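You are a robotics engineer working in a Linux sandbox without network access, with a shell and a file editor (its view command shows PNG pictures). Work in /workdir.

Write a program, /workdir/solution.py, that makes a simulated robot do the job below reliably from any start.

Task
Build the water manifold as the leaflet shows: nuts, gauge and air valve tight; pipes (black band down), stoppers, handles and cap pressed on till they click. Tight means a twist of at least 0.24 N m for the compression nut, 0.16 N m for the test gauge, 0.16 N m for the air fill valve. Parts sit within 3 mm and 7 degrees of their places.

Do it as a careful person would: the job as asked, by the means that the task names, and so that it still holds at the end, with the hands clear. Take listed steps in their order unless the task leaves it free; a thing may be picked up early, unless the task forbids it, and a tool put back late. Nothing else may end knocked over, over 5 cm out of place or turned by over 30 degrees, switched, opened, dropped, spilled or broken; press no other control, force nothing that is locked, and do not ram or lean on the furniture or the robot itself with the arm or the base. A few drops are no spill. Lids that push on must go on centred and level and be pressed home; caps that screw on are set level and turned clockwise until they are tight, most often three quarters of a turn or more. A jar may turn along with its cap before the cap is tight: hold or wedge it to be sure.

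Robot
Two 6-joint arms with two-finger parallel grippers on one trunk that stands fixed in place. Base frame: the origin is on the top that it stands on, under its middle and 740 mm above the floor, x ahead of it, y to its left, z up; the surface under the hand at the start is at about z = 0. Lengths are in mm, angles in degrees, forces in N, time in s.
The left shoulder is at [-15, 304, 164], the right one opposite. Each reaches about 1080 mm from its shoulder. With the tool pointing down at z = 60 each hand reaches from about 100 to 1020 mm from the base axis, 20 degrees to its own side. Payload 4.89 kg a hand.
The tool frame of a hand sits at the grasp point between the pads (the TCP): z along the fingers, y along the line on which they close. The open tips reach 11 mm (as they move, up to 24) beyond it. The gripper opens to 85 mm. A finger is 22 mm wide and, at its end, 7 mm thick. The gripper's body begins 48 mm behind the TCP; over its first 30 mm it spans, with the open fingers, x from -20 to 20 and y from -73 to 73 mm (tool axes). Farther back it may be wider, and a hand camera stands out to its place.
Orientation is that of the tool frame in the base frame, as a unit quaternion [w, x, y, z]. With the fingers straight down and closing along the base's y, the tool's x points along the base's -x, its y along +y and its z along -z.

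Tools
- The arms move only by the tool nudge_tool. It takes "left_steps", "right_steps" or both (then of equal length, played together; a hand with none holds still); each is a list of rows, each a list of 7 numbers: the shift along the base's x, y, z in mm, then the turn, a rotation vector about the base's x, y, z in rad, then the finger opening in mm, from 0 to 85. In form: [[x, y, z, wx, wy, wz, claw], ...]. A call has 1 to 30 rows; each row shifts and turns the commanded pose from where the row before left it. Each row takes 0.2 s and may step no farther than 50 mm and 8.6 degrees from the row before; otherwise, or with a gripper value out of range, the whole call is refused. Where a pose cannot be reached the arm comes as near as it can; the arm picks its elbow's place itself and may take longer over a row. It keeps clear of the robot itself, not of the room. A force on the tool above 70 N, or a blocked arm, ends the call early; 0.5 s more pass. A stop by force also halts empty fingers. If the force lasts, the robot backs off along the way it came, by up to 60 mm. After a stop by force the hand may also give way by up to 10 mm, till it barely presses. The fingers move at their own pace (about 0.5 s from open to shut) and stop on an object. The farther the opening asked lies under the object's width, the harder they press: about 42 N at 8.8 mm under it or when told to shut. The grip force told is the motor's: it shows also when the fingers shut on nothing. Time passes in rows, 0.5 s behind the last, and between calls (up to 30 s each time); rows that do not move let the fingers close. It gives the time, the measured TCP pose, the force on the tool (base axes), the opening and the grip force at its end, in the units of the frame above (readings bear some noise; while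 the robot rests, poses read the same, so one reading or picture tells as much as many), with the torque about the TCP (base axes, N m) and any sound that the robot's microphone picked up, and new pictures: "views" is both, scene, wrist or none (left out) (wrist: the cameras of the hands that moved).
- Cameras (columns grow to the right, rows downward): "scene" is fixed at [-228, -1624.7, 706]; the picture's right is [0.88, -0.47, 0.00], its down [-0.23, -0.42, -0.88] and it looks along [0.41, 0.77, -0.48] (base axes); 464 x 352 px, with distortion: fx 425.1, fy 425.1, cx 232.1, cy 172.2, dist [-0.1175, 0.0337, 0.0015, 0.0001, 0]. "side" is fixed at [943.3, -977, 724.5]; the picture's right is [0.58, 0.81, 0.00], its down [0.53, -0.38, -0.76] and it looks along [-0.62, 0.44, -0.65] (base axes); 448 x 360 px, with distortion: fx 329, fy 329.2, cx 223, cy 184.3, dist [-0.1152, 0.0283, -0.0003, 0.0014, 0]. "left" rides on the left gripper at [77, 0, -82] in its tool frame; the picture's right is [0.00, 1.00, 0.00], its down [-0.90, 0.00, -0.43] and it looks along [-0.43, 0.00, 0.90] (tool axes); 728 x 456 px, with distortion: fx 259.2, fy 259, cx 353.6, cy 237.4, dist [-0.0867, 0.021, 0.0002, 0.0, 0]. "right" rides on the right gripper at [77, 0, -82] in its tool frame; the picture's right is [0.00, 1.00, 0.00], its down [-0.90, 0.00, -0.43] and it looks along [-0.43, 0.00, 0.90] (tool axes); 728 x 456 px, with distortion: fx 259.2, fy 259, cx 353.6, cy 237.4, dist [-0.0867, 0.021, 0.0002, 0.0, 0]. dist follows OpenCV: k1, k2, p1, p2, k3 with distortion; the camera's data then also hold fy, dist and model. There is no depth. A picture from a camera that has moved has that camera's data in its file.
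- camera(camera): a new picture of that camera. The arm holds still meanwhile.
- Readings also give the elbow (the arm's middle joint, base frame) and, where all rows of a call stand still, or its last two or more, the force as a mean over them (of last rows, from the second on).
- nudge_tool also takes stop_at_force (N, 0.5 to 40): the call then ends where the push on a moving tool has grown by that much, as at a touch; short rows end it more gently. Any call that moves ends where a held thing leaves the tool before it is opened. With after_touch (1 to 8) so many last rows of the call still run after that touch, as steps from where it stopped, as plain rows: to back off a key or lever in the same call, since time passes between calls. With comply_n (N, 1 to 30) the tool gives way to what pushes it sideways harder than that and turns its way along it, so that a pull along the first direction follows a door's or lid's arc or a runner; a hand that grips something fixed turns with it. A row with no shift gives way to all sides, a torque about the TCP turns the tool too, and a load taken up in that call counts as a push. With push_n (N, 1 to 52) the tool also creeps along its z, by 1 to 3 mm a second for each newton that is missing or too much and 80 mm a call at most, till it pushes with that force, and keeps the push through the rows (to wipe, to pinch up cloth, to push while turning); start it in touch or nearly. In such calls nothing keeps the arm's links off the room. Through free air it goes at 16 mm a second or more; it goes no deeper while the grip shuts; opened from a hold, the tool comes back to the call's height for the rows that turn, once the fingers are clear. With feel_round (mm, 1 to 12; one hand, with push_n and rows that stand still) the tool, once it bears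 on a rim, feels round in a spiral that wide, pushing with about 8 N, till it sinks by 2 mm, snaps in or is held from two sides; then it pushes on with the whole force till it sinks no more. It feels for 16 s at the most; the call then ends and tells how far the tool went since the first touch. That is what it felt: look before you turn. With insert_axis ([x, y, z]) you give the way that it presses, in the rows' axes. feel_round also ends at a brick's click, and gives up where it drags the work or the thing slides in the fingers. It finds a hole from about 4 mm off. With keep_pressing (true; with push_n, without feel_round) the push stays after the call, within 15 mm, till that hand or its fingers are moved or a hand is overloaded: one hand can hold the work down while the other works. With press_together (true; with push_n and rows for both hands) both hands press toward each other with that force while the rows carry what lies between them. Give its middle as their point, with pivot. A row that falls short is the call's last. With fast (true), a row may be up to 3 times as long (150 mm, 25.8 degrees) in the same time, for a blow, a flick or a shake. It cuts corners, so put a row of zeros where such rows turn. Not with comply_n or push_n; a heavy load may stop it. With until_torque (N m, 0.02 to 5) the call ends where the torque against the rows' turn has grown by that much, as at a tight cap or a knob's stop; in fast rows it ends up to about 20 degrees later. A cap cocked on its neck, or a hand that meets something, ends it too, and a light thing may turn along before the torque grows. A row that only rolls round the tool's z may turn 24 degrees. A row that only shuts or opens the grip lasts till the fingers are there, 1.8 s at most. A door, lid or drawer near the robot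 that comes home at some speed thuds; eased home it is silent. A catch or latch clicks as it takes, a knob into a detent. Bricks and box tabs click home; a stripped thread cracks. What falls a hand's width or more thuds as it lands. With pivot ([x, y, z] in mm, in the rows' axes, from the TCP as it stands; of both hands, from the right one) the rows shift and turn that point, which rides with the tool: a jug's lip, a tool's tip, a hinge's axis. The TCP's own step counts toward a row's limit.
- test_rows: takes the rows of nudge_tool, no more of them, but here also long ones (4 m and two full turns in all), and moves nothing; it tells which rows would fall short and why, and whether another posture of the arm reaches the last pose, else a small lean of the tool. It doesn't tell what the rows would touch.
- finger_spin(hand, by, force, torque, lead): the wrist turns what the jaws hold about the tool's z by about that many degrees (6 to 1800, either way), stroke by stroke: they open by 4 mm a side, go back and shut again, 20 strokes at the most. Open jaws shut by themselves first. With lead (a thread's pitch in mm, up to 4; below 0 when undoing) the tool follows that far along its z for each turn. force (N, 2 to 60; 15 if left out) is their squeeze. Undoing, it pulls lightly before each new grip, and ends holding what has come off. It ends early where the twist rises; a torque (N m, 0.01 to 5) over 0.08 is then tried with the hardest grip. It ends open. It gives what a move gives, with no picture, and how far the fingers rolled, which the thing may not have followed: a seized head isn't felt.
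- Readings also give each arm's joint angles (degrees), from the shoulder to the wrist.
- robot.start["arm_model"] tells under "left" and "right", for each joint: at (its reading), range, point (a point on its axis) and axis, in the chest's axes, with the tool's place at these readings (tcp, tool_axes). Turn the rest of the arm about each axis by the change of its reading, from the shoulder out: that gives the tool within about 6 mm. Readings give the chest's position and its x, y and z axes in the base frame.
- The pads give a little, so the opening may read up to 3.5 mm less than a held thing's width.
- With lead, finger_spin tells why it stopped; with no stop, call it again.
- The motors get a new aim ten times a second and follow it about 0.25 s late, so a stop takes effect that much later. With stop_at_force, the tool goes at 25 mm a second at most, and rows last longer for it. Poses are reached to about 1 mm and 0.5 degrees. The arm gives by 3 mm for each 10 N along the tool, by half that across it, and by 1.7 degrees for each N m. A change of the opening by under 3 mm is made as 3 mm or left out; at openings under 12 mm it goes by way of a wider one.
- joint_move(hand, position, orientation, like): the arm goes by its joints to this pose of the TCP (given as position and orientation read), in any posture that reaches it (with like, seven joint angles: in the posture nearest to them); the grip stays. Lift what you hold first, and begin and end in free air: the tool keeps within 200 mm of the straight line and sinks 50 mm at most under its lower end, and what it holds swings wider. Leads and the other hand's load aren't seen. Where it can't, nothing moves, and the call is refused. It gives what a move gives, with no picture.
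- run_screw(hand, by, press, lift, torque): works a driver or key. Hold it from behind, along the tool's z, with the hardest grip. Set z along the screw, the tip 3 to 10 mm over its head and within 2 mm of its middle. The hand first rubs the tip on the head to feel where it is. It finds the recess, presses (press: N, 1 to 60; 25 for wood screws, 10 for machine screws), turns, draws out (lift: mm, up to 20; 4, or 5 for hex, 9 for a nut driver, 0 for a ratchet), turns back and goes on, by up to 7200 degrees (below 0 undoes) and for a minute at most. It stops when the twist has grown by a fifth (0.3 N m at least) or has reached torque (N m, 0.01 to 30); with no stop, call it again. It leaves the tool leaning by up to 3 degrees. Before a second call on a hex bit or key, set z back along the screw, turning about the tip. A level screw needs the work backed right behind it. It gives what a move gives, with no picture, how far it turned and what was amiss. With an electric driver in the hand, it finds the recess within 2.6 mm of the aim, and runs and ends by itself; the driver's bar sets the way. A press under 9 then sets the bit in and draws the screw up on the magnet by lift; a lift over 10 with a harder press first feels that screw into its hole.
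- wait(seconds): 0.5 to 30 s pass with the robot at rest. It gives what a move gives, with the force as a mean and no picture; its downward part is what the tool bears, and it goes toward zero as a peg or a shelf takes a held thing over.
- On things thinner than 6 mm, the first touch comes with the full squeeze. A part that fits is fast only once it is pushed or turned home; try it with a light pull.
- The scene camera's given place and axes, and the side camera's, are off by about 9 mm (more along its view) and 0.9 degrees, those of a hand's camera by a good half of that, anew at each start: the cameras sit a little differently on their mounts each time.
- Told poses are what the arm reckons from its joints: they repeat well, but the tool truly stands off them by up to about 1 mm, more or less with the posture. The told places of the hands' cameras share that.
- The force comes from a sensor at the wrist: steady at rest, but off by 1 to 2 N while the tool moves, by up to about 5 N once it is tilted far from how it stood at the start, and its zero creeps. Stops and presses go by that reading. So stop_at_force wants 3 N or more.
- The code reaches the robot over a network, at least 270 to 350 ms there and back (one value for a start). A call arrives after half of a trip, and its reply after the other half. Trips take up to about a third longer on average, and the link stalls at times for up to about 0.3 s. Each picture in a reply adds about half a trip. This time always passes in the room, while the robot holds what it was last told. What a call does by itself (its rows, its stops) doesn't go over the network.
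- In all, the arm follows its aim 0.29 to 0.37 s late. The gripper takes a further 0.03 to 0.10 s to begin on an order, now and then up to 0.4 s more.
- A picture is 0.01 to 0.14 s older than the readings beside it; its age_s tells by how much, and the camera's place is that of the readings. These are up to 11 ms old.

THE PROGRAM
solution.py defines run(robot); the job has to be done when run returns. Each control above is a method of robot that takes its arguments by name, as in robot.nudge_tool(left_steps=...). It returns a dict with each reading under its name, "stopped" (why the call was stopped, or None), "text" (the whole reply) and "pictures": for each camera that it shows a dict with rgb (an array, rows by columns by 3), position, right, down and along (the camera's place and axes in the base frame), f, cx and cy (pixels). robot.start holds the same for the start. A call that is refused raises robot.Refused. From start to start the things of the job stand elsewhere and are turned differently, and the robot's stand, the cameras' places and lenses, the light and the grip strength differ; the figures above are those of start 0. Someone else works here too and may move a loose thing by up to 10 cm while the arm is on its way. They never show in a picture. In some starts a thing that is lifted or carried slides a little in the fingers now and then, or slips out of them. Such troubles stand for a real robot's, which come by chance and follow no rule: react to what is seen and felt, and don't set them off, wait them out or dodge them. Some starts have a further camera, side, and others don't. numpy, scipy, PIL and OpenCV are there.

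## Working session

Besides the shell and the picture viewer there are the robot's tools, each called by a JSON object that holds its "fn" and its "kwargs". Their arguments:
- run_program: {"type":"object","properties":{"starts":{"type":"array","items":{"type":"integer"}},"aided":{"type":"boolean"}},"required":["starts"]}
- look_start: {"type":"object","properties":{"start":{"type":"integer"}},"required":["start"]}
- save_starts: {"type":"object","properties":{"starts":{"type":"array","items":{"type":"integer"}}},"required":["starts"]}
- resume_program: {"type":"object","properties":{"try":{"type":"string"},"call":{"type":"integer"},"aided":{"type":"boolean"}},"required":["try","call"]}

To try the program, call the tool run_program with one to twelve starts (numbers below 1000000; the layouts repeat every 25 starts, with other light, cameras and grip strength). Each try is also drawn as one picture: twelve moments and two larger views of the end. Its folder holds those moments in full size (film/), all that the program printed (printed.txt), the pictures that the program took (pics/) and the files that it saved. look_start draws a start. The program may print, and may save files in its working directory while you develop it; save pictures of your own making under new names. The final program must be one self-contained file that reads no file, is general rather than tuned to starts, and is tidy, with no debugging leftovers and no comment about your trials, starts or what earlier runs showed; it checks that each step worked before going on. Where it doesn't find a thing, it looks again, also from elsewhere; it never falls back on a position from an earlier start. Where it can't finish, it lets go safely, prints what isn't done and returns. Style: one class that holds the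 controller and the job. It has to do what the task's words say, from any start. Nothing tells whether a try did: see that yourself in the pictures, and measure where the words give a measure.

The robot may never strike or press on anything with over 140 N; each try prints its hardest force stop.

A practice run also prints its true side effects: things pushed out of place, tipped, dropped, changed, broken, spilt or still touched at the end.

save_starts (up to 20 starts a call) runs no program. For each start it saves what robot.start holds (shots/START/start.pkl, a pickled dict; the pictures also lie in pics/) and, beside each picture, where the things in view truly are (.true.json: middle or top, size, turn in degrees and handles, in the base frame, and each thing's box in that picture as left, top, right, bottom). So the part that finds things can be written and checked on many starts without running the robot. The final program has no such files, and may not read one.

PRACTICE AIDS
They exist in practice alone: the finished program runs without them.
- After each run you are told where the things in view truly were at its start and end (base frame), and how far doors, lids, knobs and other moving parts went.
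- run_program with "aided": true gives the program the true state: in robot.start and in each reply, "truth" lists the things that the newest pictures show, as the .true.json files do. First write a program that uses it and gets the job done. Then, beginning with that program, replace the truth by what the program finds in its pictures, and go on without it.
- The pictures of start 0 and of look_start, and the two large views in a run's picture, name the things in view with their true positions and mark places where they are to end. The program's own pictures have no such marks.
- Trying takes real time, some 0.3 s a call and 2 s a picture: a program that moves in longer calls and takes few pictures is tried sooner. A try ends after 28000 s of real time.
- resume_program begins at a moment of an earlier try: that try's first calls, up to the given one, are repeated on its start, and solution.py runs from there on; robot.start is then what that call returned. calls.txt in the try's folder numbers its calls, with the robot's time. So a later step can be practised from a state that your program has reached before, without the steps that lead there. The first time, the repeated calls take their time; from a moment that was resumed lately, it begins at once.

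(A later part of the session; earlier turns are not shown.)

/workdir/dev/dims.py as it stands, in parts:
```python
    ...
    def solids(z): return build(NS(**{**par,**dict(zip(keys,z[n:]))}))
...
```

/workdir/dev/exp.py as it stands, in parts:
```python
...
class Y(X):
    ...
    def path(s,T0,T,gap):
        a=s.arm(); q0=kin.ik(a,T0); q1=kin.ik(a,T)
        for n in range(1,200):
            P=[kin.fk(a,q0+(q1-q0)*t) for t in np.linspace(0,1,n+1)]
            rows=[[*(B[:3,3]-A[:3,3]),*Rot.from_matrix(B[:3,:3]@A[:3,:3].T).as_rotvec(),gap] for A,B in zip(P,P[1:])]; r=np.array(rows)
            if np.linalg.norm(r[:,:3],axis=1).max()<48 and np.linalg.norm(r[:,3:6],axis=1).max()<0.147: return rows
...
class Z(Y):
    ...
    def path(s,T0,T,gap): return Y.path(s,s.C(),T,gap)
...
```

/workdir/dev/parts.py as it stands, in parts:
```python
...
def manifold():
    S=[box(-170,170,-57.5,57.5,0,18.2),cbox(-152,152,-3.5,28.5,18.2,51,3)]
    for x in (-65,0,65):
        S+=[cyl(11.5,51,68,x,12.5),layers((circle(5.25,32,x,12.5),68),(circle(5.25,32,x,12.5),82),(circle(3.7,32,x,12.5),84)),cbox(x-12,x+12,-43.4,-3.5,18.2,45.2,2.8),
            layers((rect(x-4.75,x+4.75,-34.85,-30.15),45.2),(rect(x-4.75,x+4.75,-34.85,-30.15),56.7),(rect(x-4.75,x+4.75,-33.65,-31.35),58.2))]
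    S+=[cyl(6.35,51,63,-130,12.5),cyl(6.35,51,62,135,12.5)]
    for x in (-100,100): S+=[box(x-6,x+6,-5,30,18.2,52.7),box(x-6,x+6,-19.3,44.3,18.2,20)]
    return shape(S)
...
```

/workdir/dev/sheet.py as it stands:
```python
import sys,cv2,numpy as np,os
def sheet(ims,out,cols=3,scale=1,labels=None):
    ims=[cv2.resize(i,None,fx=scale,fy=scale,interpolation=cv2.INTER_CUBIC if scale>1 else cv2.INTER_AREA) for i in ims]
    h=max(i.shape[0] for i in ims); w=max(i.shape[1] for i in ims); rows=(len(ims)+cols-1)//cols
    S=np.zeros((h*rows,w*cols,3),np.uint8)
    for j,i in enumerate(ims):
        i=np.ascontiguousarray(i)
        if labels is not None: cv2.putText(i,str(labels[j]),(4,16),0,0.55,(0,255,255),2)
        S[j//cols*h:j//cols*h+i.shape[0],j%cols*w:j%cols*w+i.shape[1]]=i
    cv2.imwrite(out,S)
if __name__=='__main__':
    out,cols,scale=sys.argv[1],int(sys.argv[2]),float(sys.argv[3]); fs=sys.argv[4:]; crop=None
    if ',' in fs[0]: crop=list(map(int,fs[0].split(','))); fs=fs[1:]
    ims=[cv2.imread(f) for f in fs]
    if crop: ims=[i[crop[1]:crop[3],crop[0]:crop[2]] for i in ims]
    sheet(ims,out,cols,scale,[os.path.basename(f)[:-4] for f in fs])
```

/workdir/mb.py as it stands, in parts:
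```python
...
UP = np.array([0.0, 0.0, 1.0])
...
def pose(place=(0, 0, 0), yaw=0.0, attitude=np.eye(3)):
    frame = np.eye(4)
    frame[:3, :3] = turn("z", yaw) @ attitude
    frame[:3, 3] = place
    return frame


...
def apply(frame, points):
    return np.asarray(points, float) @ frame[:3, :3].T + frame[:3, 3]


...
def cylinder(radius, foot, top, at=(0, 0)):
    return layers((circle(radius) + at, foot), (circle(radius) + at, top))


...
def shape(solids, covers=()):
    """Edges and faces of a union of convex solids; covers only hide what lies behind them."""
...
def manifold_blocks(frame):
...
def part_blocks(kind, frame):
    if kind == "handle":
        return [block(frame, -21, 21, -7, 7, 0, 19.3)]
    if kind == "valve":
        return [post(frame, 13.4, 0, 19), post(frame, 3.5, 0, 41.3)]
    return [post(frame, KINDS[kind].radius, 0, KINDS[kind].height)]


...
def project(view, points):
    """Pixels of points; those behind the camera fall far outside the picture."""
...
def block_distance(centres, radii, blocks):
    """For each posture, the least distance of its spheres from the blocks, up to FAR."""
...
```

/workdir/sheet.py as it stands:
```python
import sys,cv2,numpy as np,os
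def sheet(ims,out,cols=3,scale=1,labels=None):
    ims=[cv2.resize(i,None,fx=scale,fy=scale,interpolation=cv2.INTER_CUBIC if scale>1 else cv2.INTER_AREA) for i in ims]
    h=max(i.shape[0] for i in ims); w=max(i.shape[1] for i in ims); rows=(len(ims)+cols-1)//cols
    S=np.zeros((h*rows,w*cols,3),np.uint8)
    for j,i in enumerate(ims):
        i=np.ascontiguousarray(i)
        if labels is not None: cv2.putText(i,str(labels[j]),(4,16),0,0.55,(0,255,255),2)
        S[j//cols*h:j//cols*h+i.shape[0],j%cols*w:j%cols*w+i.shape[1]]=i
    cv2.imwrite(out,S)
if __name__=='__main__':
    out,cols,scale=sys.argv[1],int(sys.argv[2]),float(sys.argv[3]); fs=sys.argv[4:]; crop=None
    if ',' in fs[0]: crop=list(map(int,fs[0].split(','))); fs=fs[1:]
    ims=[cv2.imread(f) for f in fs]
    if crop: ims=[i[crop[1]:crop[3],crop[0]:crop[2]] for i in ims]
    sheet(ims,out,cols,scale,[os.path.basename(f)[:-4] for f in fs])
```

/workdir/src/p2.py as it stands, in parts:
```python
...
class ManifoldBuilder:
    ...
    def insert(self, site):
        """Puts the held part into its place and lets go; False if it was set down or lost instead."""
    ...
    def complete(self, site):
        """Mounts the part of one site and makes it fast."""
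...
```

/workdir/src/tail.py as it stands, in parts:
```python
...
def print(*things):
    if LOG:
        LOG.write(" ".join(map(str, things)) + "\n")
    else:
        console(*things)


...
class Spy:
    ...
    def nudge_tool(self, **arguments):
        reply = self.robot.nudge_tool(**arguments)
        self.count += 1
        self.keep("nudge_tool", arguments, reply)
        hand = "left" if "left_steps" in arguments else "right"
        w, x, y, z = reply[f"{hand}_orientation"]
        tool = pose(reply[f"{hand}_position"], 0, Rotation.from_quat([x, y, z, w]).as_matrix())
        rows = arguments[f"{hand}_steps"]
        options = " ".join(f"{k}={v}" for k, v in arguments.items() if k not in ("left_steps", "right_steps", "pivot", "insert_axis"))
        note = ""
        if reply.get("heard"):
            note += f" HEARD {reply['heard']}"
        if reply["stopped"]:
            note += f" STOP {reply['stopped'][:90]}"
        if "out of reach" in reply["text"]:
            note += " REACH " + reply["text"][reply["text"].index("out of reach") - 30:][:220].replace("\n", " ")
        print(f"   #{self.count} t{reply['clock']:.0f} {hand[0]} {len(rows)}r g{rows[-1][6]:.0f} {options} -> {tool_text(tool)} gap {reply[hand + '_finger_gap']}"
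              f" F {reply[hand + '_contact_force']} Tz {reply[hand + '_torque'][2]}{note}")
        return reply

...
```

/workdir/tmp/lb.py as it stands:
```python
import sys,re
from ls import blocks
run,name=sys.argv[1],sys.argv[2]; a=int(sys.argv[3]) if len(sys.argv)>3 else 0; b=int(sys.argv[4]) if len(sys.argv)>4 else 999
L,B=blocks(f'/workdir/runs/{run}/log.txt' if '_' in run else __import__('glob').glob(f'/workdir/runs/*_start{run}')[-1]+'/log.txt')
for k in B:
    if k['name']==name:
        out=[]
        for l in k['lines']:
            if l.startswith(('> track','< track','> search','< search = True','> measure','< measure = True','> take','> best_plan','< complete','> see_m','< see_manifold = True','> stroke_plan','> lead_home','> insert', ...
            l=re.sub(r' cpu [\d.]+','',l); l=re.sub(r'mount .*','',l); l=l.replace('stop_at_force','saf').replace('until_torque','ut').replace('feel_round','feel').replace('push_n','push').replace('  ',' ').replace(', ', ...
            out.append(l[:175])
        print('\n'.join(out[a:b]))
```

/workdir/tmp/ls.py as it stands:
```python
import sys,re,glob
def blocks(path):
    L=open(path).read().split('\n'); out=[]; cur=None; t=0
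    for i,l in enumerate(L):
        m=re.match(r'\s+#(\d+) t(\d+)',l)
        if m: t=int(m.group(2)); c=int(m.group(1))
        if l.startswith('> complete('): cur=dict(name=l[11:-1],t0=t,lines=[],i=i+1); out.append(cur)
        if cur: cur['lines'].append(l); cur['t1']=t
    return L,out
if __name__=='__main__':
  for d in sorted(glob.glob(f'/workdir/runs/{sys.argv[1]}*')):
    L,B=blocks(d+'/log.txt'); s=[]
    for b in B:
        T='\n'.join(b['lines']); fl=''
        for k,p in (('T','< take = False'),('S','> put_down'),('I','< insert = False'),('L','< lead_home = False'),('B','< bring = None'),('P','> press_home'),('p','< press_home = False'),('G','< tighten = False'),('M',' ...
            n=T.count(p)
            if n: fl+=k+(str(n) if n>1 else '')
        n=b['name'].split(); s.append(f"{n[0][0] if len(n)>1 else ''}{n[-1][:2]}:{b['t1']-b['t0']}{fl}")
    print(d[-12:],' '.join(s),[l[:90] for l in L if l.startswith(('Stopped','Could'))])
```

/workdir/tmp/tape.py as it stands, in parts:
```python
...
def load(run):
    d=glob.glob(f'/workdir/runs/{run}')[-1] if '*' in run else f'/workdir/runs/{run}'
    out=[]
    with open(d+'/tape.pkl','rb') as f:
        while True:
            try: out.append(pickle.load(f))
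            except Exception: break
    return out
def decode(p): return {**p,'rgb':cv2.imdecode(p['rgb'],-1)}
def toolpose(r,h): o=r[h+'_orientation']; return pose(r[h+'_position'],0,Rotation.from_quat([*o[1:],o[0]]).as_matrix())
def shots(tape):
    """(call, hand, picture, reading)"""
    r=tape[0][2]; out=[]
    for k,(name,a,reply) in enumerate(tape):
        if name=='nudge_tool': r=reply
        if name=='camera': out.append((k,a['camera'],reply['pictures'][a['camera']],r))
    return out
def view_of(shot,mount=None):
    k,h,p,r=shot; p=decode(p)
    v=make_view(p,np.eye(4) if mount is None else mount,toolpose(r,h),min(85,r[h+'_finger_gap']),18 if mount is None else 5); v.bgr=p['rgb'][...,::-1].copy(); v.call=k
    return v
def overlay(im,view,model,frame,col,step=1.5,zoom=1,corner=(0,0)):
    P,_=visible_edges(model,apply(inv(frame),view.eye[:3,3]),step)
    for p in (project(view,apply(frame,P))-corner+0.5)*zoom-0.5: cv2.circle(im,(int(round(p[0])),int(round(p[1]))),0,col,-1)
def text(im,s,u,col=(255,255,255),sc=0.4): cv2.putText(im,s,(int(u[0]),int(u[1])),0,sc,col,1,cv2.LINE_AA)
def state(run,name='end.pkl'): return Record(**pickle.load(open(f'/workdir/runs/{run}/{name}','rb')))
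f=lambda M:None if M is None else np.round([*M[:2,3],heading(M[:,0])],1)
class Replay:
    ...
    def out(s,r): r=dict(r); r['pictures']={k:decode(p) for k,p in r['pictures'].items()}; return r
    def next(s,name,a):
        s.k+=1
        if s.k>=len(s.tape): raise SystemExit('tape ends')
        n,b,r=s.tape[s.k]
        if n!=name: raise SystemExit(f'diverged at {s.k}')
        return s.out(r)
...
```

View /workdir/runs/013_start228/film.png

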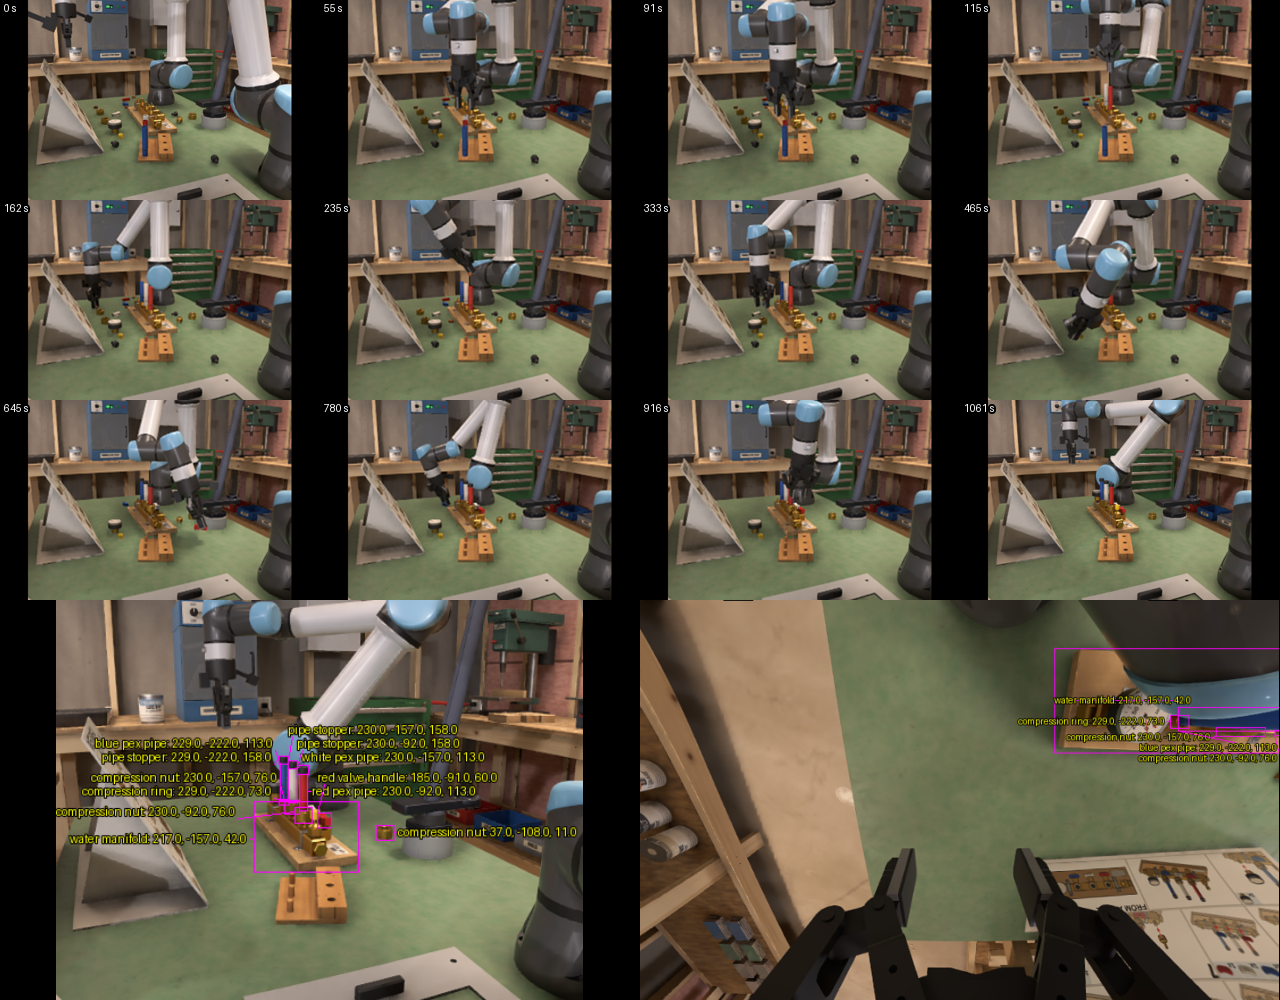

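```bash
cd /workdir/tmp; grep "was blocked" ../runs/009_start26/log.txt | cut -c1-250; ls ../runs/013_start232 ../runs/013_start232/film; python3 - <<'E'
from tape import *
T=load('013_start232')
m=T[0][2]['arm_model']['right']
for k in m: print(k,m[k])
ims=[]
S=state('013_start232')
def cyl(arm,j,r,l0,l1):
    pan=np.radians(j[0]); out=np.array([np.cos(pan),np.sin(pan),0]); lat=np.cross(UP,out)
    M=np.eye(4); M[:3,:3]=np.c_[out*arm.mirror,np.cross(lat*arm.mirror,out*arm.mirror),lat*arm.mirror]; M[:3,3]=arm.base
    return shape([cylinder(r,l0,l1)]),M
best=[]
for s in shots(T):
    k,h,p,r=s
    arm=[a for a in S.arms if a.name==h][0]
    j=r[h+'_joint angles']
    v=view_of(s,arm.mount)
    mod,M=cyl(arm,[j[0]],60,75,205)
    px=project(v,apply(M,mod.solids[0]))
    if ((px>10)&(px<[718,446])).all(): 
        sight=apply(M,[0,0,200])-v.eye[:3,3]
        best.append((abs(sight@M[:3,2])/norm(sight),k,v,mod,M,px,norm(sight)))
print([(round(b[0],2),b[1],round(b[-1])) for b in best])
best.sort(key=lambda b:b[0])
for b in [best[0],best[1],best[len(best)//2],best[-1]]:
    _,k,v,mod,M,px,d=b
    c=px.mean(0).astype(int); x0,y0=np.clip(c-[110,90],0,[728-220,456-180])
    im=cv2.resize(v.bgr[y0:y0+180,x0:x0+220],None,fx=3,fy=3,interpolation=cv2.INTER_CUBIC)
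    overlay(im,v,mod,M,(0,0,255),1.0,3,(x0,y0)); text(im,str(k),(5,15)); ims.append(im)
cv2.imwrite('sh.png',np.vstack([np.hstack(ims[:2]),np.hstack(ims[2:])]))
E
```

```text
29  52.5 [446.8, 62.7, 57.2] F [0.3, -1.2, 2.4] T [0.11, 0.29, 0.1] g 33.6 0.0 (7.7s) the right wrist leant on something, up to 81 N | hardest press of base, trunk or arm so far: 79 N | stops so far: 1 | stopped in row 2 (right hand): the arm was blo
../runs/013_start232:
calls.txt
end.pkl
film
film.png
log.txt
pics
printed.txt
solution.py
state_101.pkl
state_113.pkl
state_125.pkl
state_147.pkl
state_160.pkl
state_219.pkl
state_233.pkl
state_260.pkl
state_290.pkl
state_314.pkl
state_340.pkl
state_35.pkl
state_357.pkl
state_384.pkl
state_398.pkl
state_410.pkl
state_57.pkl
state_88.pkl
survey.pkl
tape.pkl

../runs/013_start232/film:
00_0s.png
01_45s.png
02_86s.png
03_112s.png
04_162s.png
05_250s.png
06_346s.png
07_482s.png
08_674s.png
09_796s.png
10_930s.png
11_1035s.png
at [-63.38, 4.29, 0.0, 92.98, 97.22, 90.0, -63.44]
range [[-170.0, 170.0], [-95.0, 112.0], [0.0, 0.0], [2.0, 164.0], [-66.0, 273.0], [-170.0, 170.0], [-175.0, 175.0]]
point [[60.0, -420.0, 0.0], [183.4, -358.2, 0.0], [183.4, -358.2, 0.0], [80.5, -445.3, 423.8], [254.8, -792.9, 374.2], [368.3, -736.0, 374.2], [413.1, -825.3, 274.1]]
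axis [[0.0, 0.0, 1.0], [0.894, 0.4481, 0.0], [0.0, 0.0, 0.0], [0.894, 0.4481, 0.0], [-0.894, -0.4481, 0.0], [-0.4481, 0.894, 0.0009], [-0.0004, 0.0008, -1.0]]
slides [False, False, False, False, False, False, False]
tcp [413.0, -825.2, 132.1]
tool_axes [[-1.0, -0.0011, 0.0004], [-0.0011, 1.0, 0.0008], [-0.0004, 0.0008, -1.0]]
[(np.float64(0.25), 121, 329), (np.float64(0.26), 348, 392), (np.float64(0.01), 350, 284), (np.float64(0.23), 378, 465), (np.float64(0.01), 380, 280)]
```

View /workdir/tmp/sh.png

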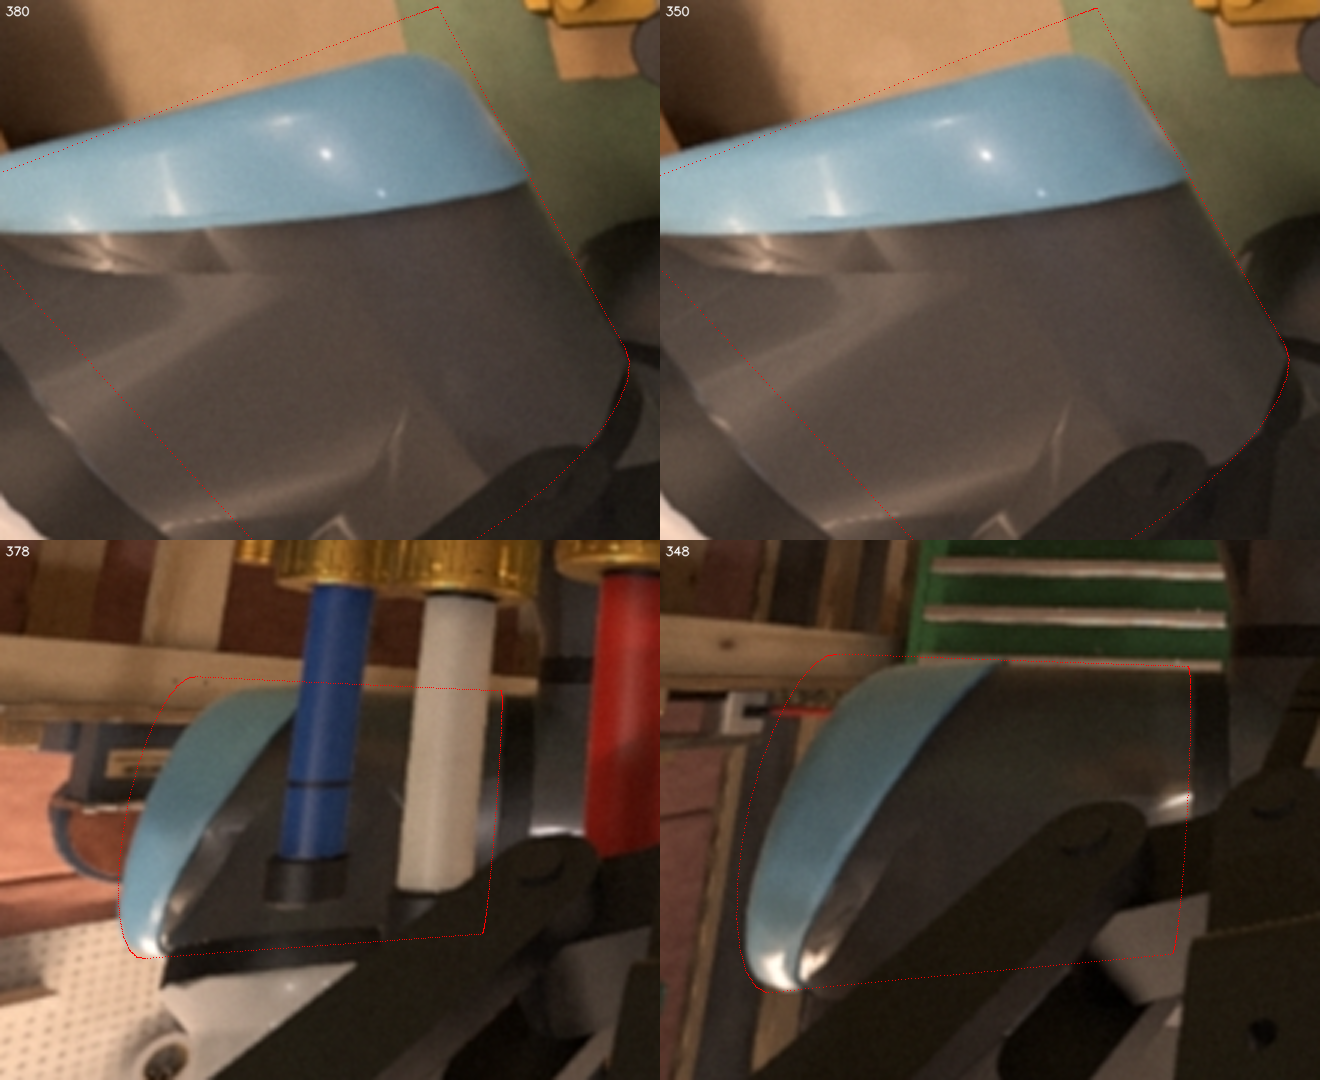

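View /workdir/runs/013_start232/film/11_1035s.png

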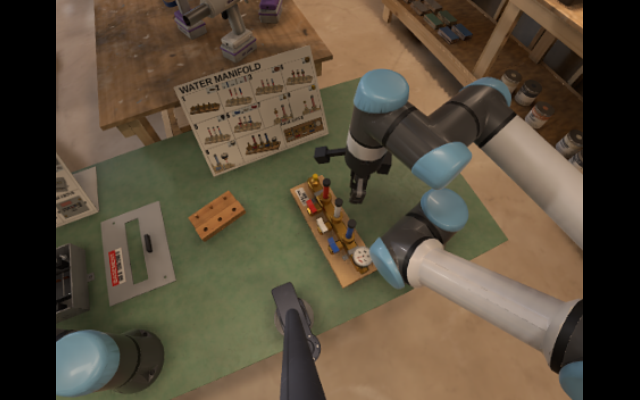

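```bash
cd /workdir/tmp; cat > shd.py <<'E'
from tape import *
import re,os
for d in sorted(glob.glob('/workdir/runs/01[1-3]*')):
    run=os.path.basename(d)
    if not os.path.exists(d+'/tape.pkl'): continue
    sts=sorted((int(re.findall(r'\d+',os.path.basename(x))[0]),x) for x in glob.glob(d+'/state_*.pkl'))
    if not sts: continue
    S0=state(run,os.path.basename(sts[0][1]))
    if norm(S0.manifold[:2,3]-[60,-420])>400: continue
    T=load(run); out=[]
    for (k0,fn),(k1,_) in zip(sts,sts[1:]+[(len(T),None)]):
        S=state(run,os.path.basename(fn))
        blocks=[b for s in S.sites if s.part for b in part_blocks(s.part.kind,S.manifold@s.part.pose)]+manifold_blocks(S.manifold)
        pans=[T[k][2]['right_joint angles'][0] for k in range(k0,k1) if T[k][0]=='nudge_tool']
        if not pans: continue
        p=np.radians(np.arange(min(pans),max(pans)+.1,1))
        C=np.c_[60-138*np.sin(p),-420+138*np.cos(p),164+0*p][:,None]
        dist=block_distance(C,np.array([70.]),blocks)+70
        out.append((k0,round(dist.min()),round(np.degrees(p[dist.argmin()]))))
    print(run,f(S0.manifold),[o for o in out if o[1]<92])
E
OMP_NUM_THREADS=1 python3 shd.py
```

```text
012_start212 [ 227.3 -140.4  -90. ] []
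012_start217 [277.7 -89.9 -90.4] []
012_start220 [277.  -89.6 -89.7] []
012_start223 [276.9 -90.3 -89.9] []
012_start227 [ 260.2 -127.6 -103.3] []
013_start228 [ 219.6 -153.7  -92.4] [(463, 82, -42)]
013_start229 [ 303.1 -490.8  -98.2] []
013_start230 [ 182.1 -186.1 -171.6] [(79, 75, -15), (92, 78, -15), (105, 78, -16), (164, 77, -15), (227, 79, -16), (303, 77, -15)]
013_start232 [ 191.6 -198.  -176.7] [(88, 70, -19), (101, 72, -19), (113, 84, -4), (125, 83, -4), (147, 72, -18), (160, 72, -19), (233, 73, -13), (290, 69, -19), (314, 69, -18), (340, 80, -4), (410, 81, 17)]
013_start233 [ 198.9 -183.6 -176. ] [(75, 86, -19), (119, 87, -19), (132, 87, -18), (170, 87, -19), (358, 86, -18), (405, 86, -19), (460, 86, -19), (491, 86, -19), (540, 85, -19), (567, 86, -19)]
013_start236 [276.3 -87.9 -95.1] []
013_start240 [ 180.8 -208.1   -7.8] []
013_start242 [278.2 -90.1 -90.1] []
```

```bash
cd /workdir/tmp; python3 - <<'E'
from tape import *
T=load('013_start235')
for k,(n,a,r) in enumerate(T):
    if n=='camera' and k>100:
        print(k,r.keys()); print(r['truth'] if 'truth' in r else None); break
E
```

```text
102 dict_keys(['stopped', 'text', 'taken', 'truth', 'pictures'])
[{'name': 'water manifold', 'centre': [285.0, -86.0, 42.0], 'size': [340.0, 115.0, 84.0], 'yaw': -92.0, 'tilt': 0, 'foot_top_z': [0.0, 84.0]}, {'name': 'compression ring', 'centre': [497.0, -363.0, 5.0], 'size': [20.0, 20.0, 9.0], 'yaw': -76.0, 'tilt': 0, 'foot_top_z': [0.0, 9.0]}, {'name': 'compression ring', 'centre': [194.0, -493.0, 5.0], 'size': [20.0, 20.0, 9.0], 'yaw': -135.0, 'tilt': 0, 'foot_top_z': [0.0, 9.0]}, {'name': 'compression ring', 'centre': [298.0, -86.0, 73.0], 'size': [20.0, 20.0, 9.0], 'yaw': 84.0, 'tilt': 0, 'foot_top_z': [68.0, 77.0]}, {'name': 'red pex pipe', 'centre': [300.0, -21.0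, 113.0], 'size': [15.0, 15.0, 90.0], 'yaw': -133.0, 'tilt': 0, 'foot_top_z': [68.0, 158.0]}, {'name': 'compression nut', 'centre': [72.0, -160.0, 11.0], 'size': [31.0, 31.0, 22.0], 'yaw': 133.0, 'tilt': 0, 'foot_top_z': [0.0, 22.0]}, {'name': 'pipe stopper', 'centre': [240.0, 271.0, 11.0], 'size': [21.0, 21.0, 27.0], 'yaw': 136.0, 'tilt': 90, 'foot_top_z': [0.0, 21.0]}, {'name': 'red valve handle', 'centre': [455.0, -364.0, 7.0], 'size': [42.0, 14.0, 19.0], 'yaw': -96.0, 'tilt': 90, 'foot_top_z': [0.0, 14.0]}, {'name': 'white pex pipe', 'centre': [298.0, -86.0, 113.0], 'size': [15.0, 15.0, 90.0], 'yaw': -64.0, 'tilt': 0, 'foot_top_z': [68.0, 158.0]}, {'name': 'compression nut', 'centre': [261.0, -461.0, 11.0], 'size': [31.0, 31.0, 22.0], 'yaw': 144.0, 'tilt': 0, 'foot_top_z': [0.0, 22.0]}, {'name': 'pipe stopper', 'centre': [377.0, -146.0, 11.0], 'size': [21.0, 21.0, 27.0], 'yaw': -79.0, 'tilt': 90, 'foot_top_z': [0.0, 21.0]}, {'name': 'white valve handle', 'centre': [395.0, -359.0, 7.0], 'size': [42.0, 14.0, 19.0], 'yaw': -133.0, 'tilt': 90, 'foot_top_z': [0.0, 14.0]}, {'name': 'blue pex pipe', 'centre': [296.0, -151.0, 113.0], 'size': [15.0, 15.0, 90.0], 'yaw': -165.0, 'tilt': 0, 'foot_top_z': [68.0, 158.0]}, {'name': 'compression nut', 'centre': [399.0, -245.0, 11.0], 'size': [31.0, 31.0, 22.0], 'yaw': 79.0, 'tilt': 0, 'foot_top_z': [0.0, 22.0]}, {'name': 'pipe stopper', 'centre': [275.0, 220.0, 11.0], 'size': [21.0, 21.0, 27.0], 'yaw': -117.0, 'tilt': 90, 'foot_top_z': [0.0, 21.0]}, {'name': 'blue valve handle', 'centre': [165.0, -74.0, 7.0], 'size': [42.0, 14.0, 19.0], 'yaw': -20.0, 'tilt': 90, 'foot_top_z': [0.0, 14.0]}]
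```

```bash
cd /workdir/tmp; cat > dr.py <<'E'
from tape import *
import re,os
from ls import blocks
NAMES={'compression ring':'ring','compression nut':'nut','pipe stopper':'stopper','air fill valve':'valve','test gauge':'gauge'}
def kind(n): return 'pipe' if 'pex' in n else 'handle' if 'handle' in n else NAMES.get(n,'cap' if 'cap' in n else n)
for d in sorted(glob.glob(f'/workdir/runs/{sys.argv[1]}*')):
    run=os.path.basename(d); T=load(run); L=open(d+'/log.txt').read().split('\n'); call=0; site=None
    truths=[(k,r['truth']) for k,(n,a,r) in enumerate(T) if 'truth' in r and n!='nudge_tool']
    for i,l in enumerate(L):
        m=re.match(r'\s+#(\d+)',l)
        if m: call=int(m.group(1))
        if l.startswith('> complete('): site=l[11:-1]
        if l.startswith('DROP'):
            kd=l.split()[2]; r=T[call+1][2]; h='left' if 'left_steps' in T[call+1][1] else 'right'; p=np.array(r[h+'_position'])
            before=[t['centre'] for k,tr in truths if k<=call for t in tr if kind(t['name'])==kd]
            land=None
            for k,tr in truths:
                if k>call:
                    for t in tr:
                        if t['name']=='water manifold': M=pose([*t['centre'][:2],0],t['yaw'])
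                        if kind(t['name'])==kd and land is None and all(norm(np.subtract(t['centre'],b))>3 for b in before) and t['centre'][2]<150: land=(k,t)
                    if land: break
            nxt=next((x for x in L[i+1:] if x.startswith(('> complete(','SKIP'))),'end')
            s='?' 
            if land:
                k,t=land; s=f"#{k} {t['centre']} tilt {t['tilt']} moved {norm(np.subtract(t['centre'],p)[:2]):.0f} man {apply(inv(M),t['centre']).round()[:2]}"
            print(run[-3:],site,f'#{call} z{p[2]:.0f}',s,'FAIL' if nxt.startswith('SKIP') else '')
E
OMP_NUM_THREADS=1 python3 dr.py 013 | sed 's/\.0//g'; python3 - <<'E'
import sys; sys.path.insert(0,'/workdir/tmp')
from tape import *
T=load('013_start238'); print(sorted({t['name'] for n,a,r in T for t in r.get('truth',[])}))
E
```

```text
228 white ring #78 z108 #82 [410, -397, 5] tilt 0 moved 84 man [236. 198.] 
228 red ring #101 z215 #126 [235, -89, 73] tilt 0 moved 42 man [-65.  13.] 
228 red nut #158 z212 #162 [333, -154, 11] tilt 0 moved 81 man [ -4. 113.] 
228 blue nut #182 z108 ? FAIL
228 white handle #260 z205 #264 [379, 68, 7] tilt 90 moved 136 man [-227.  151.] 
228 blue handle #348 z80 #352 [260, -423, 7] tilt 90 moved 73 man [267.  49.] 
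229 red pipe #45 z174 #49 [195, -444, 7] tilt 90 moved 131 man [ -31. -114.] FAIL
229 blue pipe #83 z176 #87 [262, -609, 27] tilt 90 moved 68 man [123. -25.] FAIL
229 white ring #127 z170 #131 [199, -624, 5] tilt 0 moved 119 man [146. -85.] 
229 white nut #158 z123 #162 [129, -518, 16] tilt 90 moved 72 man [  51. -170.] 
229 white handle #477 z159 #481 [448, -884, 7] tilt 90 moved 81 man [369. 197.] 
229 red handle #514 z53 #518 [453, -777, 7] tilt 90 moved 20 man [262. 187.] 
229 gauge #876 z154 ? FAIL
230 blue ring #111 z232 #115 [108, -299, 5] tilt 0 moved 95 man [ 90. 103.] 
230 white nut #147 z234 #151 [282, -256, 16] tilt 90 moved 117 man [-88.  85.] 
230 blue nut #236 z188 #240 [285, -254, 16] tilt 90 moved 4 man [-91.  84.] 
230 red stopper #312 z261 #316 [268, 408, 10] tilt 67 moved 414 man [-167. -574.] 
231 white pipe #43 z146 #71 [296, -5, 113] tilt 0 moved 149 man [-1. 12.] 
231 white ring #112 z163 #116 [420, -168, 10] tilt 90 moved 86 man [164. 133.] 
231 red ring #155 z169 #159 [242, -240, 10] tilt 90 moved 93 man [233. -46.] 
231 white handle #429 z222 #433 [215, -20, 7] tilt 90 moved 73 man [ 13. -68.] FAIL
231 gauge #534 z155 ? FAIL
232 blue pipe #63 z225 #67 [178, -27, 7] tilt 90 moved 114 man [   5. -171.] 
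232 white nut #131 z136 #149 [194, -209, 76] tilt 0 moved 267 man [-0. 12.] 
232 red handle #322 z85 #326 [473, -301, 10] tilt 0 moved 66 man [-272.  123.] 
233 white ring #81 z166 ? 
233 white nut #146 z268 ? 
233 white stopper #365 z229 ? 
233 red stopper #411 z110 ? 
233 white handle #474 z97 ? 
233 red handle #510 z215 ? 
233 valve #574 z66 ? FAIL
235 white pipe #31 z172 #35 [405, 70, 45] tilt 0 moved 67 man [-160.  114.] 
235 red ring #107 z230 #111 [359, -53, 5] tilt 0 moved 68 man [-36.  73.] 
235 blue nut #234 z218 #238 [390, -331, 16] tilt 90 moved 165 man [241. 113.] FAIL
235 white stopper #274 z112 #278 [170, 281, 14] tilt 180 moved 127 man [-363. -128.] 
235 blue stopper #329 z144 #334 [440, 182, 19] tilt 90 moved 94 man [-273.  146.] FAIL
235 red handle #403 z233 #407 [355, -9, 21] tilt 108 moved 35 man [-79.  67.] FAIL
236 red pipe #41 z176 #45 [370, -8, 29] tilt 89 moved 77 man [-88.  87.] FAIL
236 blue ring #112 z113 #128 [283, -153, 73] tilt 0 moved 125 man [64. 13.] 
236 white nut #168 z202 #187 [289, -89, 88] tilt 180 moved 114 man [-0. 13.] 
236 white stopper #206 z73 #210 [479, 176, 11] tilt 90 moved 152 man [-281.  179.] 
236 white handle #287 z58 #291 [471, -139, 10] tilt 0 moved 23 man [ 34. 199.] 
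236 red handle #313 z70 #317 [435, -155, 7] tilt 90 moved 18 man [ 53. 164.] 
236 blue handle #337 z248 #341 [-5, -121, 10] tilt 180 moved 235 man [  57. -277.] 
236 valve #450 z292 ? FAIL
238 blue pipe #55 z150 #74 [249, -97, 114] tilt 0 moved 320 man [66. 12.] 
238 red ring #100 z232 #104 [447, 168, 5] tilt 0 moved 252 man [-178.  237.] 
238 white nut #157 z115 #176 [242, -33, 76] tilt 0 moved 178 man [ 0. 12.] 
238 blue nut #225 z189 #229 [242, -227, 11] tilt 0 moved 62 man [193.  -7.] 
238 blue stopper #286 z156 #290 [451, 34, 13] tilt 31 moved 27 man [-44. 228.] FAIL
238 white handle #326 z79 #330 [587, -208, 10] tilt 180 moved 81 man [210. 338.] 
238 gauge #492 z144 ? 
239 white pipe #27 z175 #31 [360, -14, 65] tilt 0 moved 71 man [-65.  42.] FAIL
239 blue pipe #87 z193 #91 [450, 121, 7] tilt 90 moved 161 man [-195.  139.] FAIL
239 red ring #126 z229 #130 [405, -63, 5] tilt 180 moved 89 man [-14.  85.] 
239 red nut #147 z218 #151 [415, -153, 11] tilt 180 moved 122 man [77. 90.] 
239 red stopper #167 z80 #171 [215, -17, 14] tilt 180 moved 89 man [ -69. -103.] 
239 red handle #215 z168 ? FAIL
239 valve #302 z66 ? 
239 cap #325 z171 ? 
239 gauge #351 z116 ? 
240 white pipe #28 z174 #32 [151, -95, 7] tilt 90 moved 105 man [-45. 108.] FAIL
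240 blue pipe #79 z184 #83 [374, 69, 45] tilt 0 moved 69 man [153. 301.] 
240 red ring #119 z238 #123 [358, -54, 5] tilt 0 moved 174 man [154. 177.] 
240 red stopper #210 z229 #236 [140, 58, 11] tilt 90 moved 228 man [-77. 258.] FAIL
240 blue stopper #525 z252 #529 [243, -173, 34] tilt 180 moved 10 man [58. 43.] 
240 white handle #549 z138 #553 [157, -128, 7] tilt 90 moved 90 man [-34.  76.] FAIL
240 red handle #834 z76 #838 [230, -543, 10] tilt 0 moved 60 man [  96. -325.] 
240 valve #917 z63 ? 
240 cap #973 z158 ? 
240 gauge #997 z132 ? 
242 red pipe #60 z173 #64 [318, 140, 45] tilt 0 moved 88 man [-230.   41.] 
242 white handle #336 z140 #340 [455, -382, 10] tilt 0 moved 68 man [292. 176.] 
242 blue handle #402 z116 #407 [77, -196, 7] tilt 90 moved 81 man [ 106. -202.] 
242 cap #441 z112 ? 
['blue pex pipe', 'blue valve handle', 'compression nut', 'compression ring', 'pipe stopper', 'red pex pipe', 'red valve handle', 'water manifold', 'white pex pipe', 'white valve handle']
```

```bash
cd /workdir/tmp; grep -n -E "left the|leaves|slipp|no longer|held thing" ../runs/01[0-3]*/log.txt | cut -c1-260 | head -40
```

```text
../runs/012_start220/log.txt:227:   #85 t188 r 12r g0  -> [194.2 -202.3 133.5] yaw 79 tilt 21 gap 0.0 F [-0.1, 1.3, -0.7] Tz -0.02 STOP stopped in row 4 (right hand): the held thing left the tool; the commanded pose is now the
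../runs/012_start220/log.txt:1141:   #661 t1488 r 13r g0  -> [132.4 -134.3 60.7] yaw -97 tilt -13 gap 0.0 F [0.1, -0.5, -1.9] Tz -0.02 STOP stopped in row 1 (right hand): the held thing left the tool; the commanded pose is now the
../runs/012_start223/log.txt:1159:   #660 t1490 l 30r g0 until_torque=0.55 -> [289.6 33.6 91.5] yaw -253 tilt 21 gap 0.0 F [-0.7, -2.2, 0.9] Tz 0.19 STOP stopped in row 21 (left hand): the held thing left the tool; the commanded pose is now the
../runs/012_start227/log.txt:1021:   #638 t1422 r 1r g0 push_n=50 feel_round=3 -> [209.1 -117.5 43.0] yaw -14 tilt -54 gap 24.0 F [-2.1, 2.1, 2.7] Tz 0.52 HEARD snap STOP stopped in row 1 (right hand): the held thing left the tool; the commanded pose is now th
../runs/012_start227/log.txt:1259:   #764 t1762 r 30r g0 until_torque=0.55 -> [305.6 -10.0 91.4] yaw -209 tilt 20 gap 0.0 F [-0.6, -0.1, 0.7] Tz 0.06 STOP stopped in row 9 (right hand): the held thing left the tool; the commanded pose is now the
../runs/013_start233/log.txt:1336:   #614 t1469 r 19r g0  -> [248.3 -21.7 212.6] yaw -241 tilt -10 gap 0.0 F [-0.3, 0.0, 1.3] Tz -0.02 STOP stopped in row 7 (right hand): the held thing left the tool; the commanded pose is now the
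../runs/013_start238/log.txt:951:   #432 t1122 r 30r g0  -> [367.2 108.8 100.6] yaw -220 tilt 2 gap 0.0 F [-0.9, 0.1, 0.0] Tz 0.01 HEARD thud STOP stopped in row 30 (right hand): the held thing left the tool; the commanded pose is now th
../runs/013_start240/log.txt:1668:   #835 t2160 r 14r g54  -> [277.4 -505.6 75.8] yaw 35 tilt 21 gap 0.0 F [0.1, -1.3, 0.9] Tz -0.07 STOP stopped in row 4 (right hand): the held thing left the tool; the commanded pose is now the
../runs/013_start240/log.txt:1903:   #943 t2441 r 22r g0  -> [152.3 -38.1 90.5] yaw -15 tilt -18 gap 0.0 F [-1.9, 1.1, 2.7] Tz 0.06 STOP stopped in row 7 (right hand): the held thing left the tool; the commanded pose is now the
```

```bash
cd /workdir/tmp; python3 lb.py 229 "white stopper" | cut -c1-200 | head -30; echo ....; python3 lb.py 229 "cap" | grep -v "^ #" | head -20; tail -14 ../runs/013_start229/log.txt; grep -n REACH ../runs/013_start229/log.txt | cut -c1-330 | head -4
```

```text
< best_plan = None
< best_plan = None
< best_plan = None
  #173 t402 r 15r g85 [176.9 -579.3 254.5] y-120 t-0 85.0 F [0.7 0.0 0.4] Tz 0.0
  #174 picture
  #175 t405 r 5r g85 [44.5 -638.4 191.7] y-120 t35 85.0 F [1.1 -1.1 -0.7] Tz 0.09
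  #176 picture
  #177 t407 r 5r g85 [115.1 -736.8 254.3] y-120 t-0 85.0 F [0.4 0.3 0.0] Tz 0.0
  #178 picture
  #179 t411 r 9r g85 [405.3 -516.6 254.5] y-120 t-0 85.0 F [0.4 0.3 0.3] Tz 0.01
  #180 picture
  #181 t414 r 9r g85 [148.7 -259.5 253.5] y-120 t-15 85.0 F [-0.2 1.3 0.3] Tz 0.05
  #182 picture
  #183 t419 r 14r g85 [405.2 -737.0 254.9] y-120 t-0 85.0 F [0.9 0.6 0.1] Tz 0.0
  #184 picture
  #185 t422 r 10r g85 [404.6 -316.8 254.7] y-120 t-0 85.0 F [0.4 0.0 -0.2] Tz 0.01
  #186 picture
  #187 t428 r 18r g85 [115.9 -957.2 254.1] y-120 t-0 85.0 F [0.4 0.3 -0.1] Tz 0.01
  #188 picture
  #189 t432 r 7r g85 [403.7 -957.2 254.3] y-120 t-0 85.0 F [0.2 0.1 0.0] Tz 0.0
  #190 picture
  #191 t440 r 24r g85 [94.5 -174.3 245.9] y-120 t10 85.0 F [0.6 -0.1 -0.5] Tz 0.01
  #192 picture
  #193 t444 r 8r g85 [405.6 -136.4 254.7] y-120 t0 85.0 F [0.3 0.5 0.2] Tz 0.0
  #194 picture
< search = False
< best_plan = None
  #195 t451 r 18r g85 [332.5 -833.5 253.7] y0 t-0 85.0 F [0.7 0.3 -0.1] Tz 0.01
  #196 picture
  #197 t454 r 4r g85 [449.5 -930.9 254.2] y0 t-0 85.0 F [0.4 0.3 0.0] Tz 0.01
....
< best_plan = None
< best_plan = None
< best_plan = plan left direct=False cost=8.6 w=(14 15.5) brass cap lying [ 200.8 -391.4] dir 24 r236 s1.17 tool [209.9 -387.4 26.8] y-156 t2 rest [566.5 -141.1 7.5 y150.0] ly
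> park()
  #590 t1480 r 27r g34 [-225.3 -700.4 401.0] y-155 t-0 33.6 F [-0.8 0.2 0.4] Tz 0.02
< park = None
> calibrate()
  #591 t1487 l 30r g85 [789.6 454.0 361.5] y-266 t10 85.0 F [1.7 0.9 -0.5] Tz -0.06
  #592 t1493 l 23r g85 [353.3 -405.2 260.0] y60 t20 85.0 F [1.9 1.0 0.8] Tz -0.05
  #593 picture
  #594 t1496 l 4r g85 [297.2 -441.5 211.4] y90 t20 85.0 F [1.8 0.6 -0.2] Tz -0.08
  #595 picture
  #596 t1498 l 2r g85 [304.0 -421.7 245.8] y90 t10 85.0 F [1.2 1.3 0.3] Tz -0.04
  #597 picture
  #598 t1505 l 23r g85 [309.2 -461.6 243.4] y-90 t-15 85.0 F [1.2 1.0 -0.4] Tz -0.06
  #599 picture
< calibrate = 4 items
 manifold [305.0 -490.5 0.0 y-97.9] 
  #600 t1510 l 10r g22 [208.5 -388.3 87.0] y-156 t2 22.0 F [1.3 0.8 -0.1] Tz 0.0
  #601 picture
   #911 picture
> park()
   #912 t2242 r 13r g85  -> [-223.2 -700.8 400.7] yaw -155 tilt -1 gap 85.0 F [-0.3, 0.8, 0.6] Tz 0.02
< park = None cpu 0.0
manifold [305.0 -490.5 0.0 yaw -97.9] rack [272.4 -206.8 0.0 yaw 87.7] easel [530.0 -460.0 0.0 yaw 3.0]
     brass cap lying [ 204.1 -389.6] dir -166 r187 s1.33
     brass nut standing [  65.4 -739.3] dir -0 r326 s1.34
     brass nut lying [ 128.4 -517.8] dir 152 r192 s1.27
     red pipe lying [ 193.7 -443.2] dir -40 r557 s1.26
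     copper ring standing [ 168.6 -892.7] dir -2 r189 s1.25
     copper ring standing [ 198.8 -625.2] dir 1 r213 s1.33
     black stopper lying [ 369.1 -102.1] dir 141 r253 s1.10
     black stopper lying [ 465.7 -181.5] dir -21 r157 s1.15
     black stopper lying [ 178.3 -365.7] dir 115 r328 s1.15
495:   #264 t604 r 15r g85  -> [245.5 -465.9 257.6] yaw -1 tilt -0 gap 85.0 F [0.4, 0.2, 0.0] Tz 0.01 REACH .1, -121.0, 408.9] right hand out of reach, approached as far as the arm can: row 15 (row 15: the arm would meet the robot's body; short by 5.0 mm and 1.0 degrees) right joints allow a turn about the tool's z of: [230.0,
496:   #265 t606 r 1r g85  -> [244.7 -465.4 256.9] yaw -1 tilt 0 gap 85.0 F [0.5, 0.1, 0.1] Tz 0.02 REACH .0, -122.0, 411.0] right hand out of reach, approached as far as the arm can: row 1 (row 1: the arm would meet the robot's body; short by 3.0 mm and 1.0 degrees) right joints allow a turn about the tool's z of: [230.0, -
525:   #288 t654 r 18r g85  -> [171.1 -367.6 247.4] yaw -245 tilt 19 gap 85.0 F [-1.6, 1.2, 0.7] Tz 0.07 REACH .0, -343.1, 295.0] right hand out of reach, approached as far as the arm can: row 18 (row 18: the arm would meet the robot's body; short by 23.0 mm and 5.0 degrees) right joints allow a turn about the tool's z of: [300.
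526:   #289 t656 r 1r g85  -> [172.1 -366.9 247.5] yaw -245 tilt 19 gap 85.0 F [-1.8, 1.5, 0.7] Tz 0.08 REACH .1, -347.9, 297.8] right hand out of reach, approached as far as the arm can: row 1 (row 1: the arm would meet the robot's body; short by 24.0 mm and 5.0 degrees) right joints allow a turn about the tool's z of: [300.0, 
```

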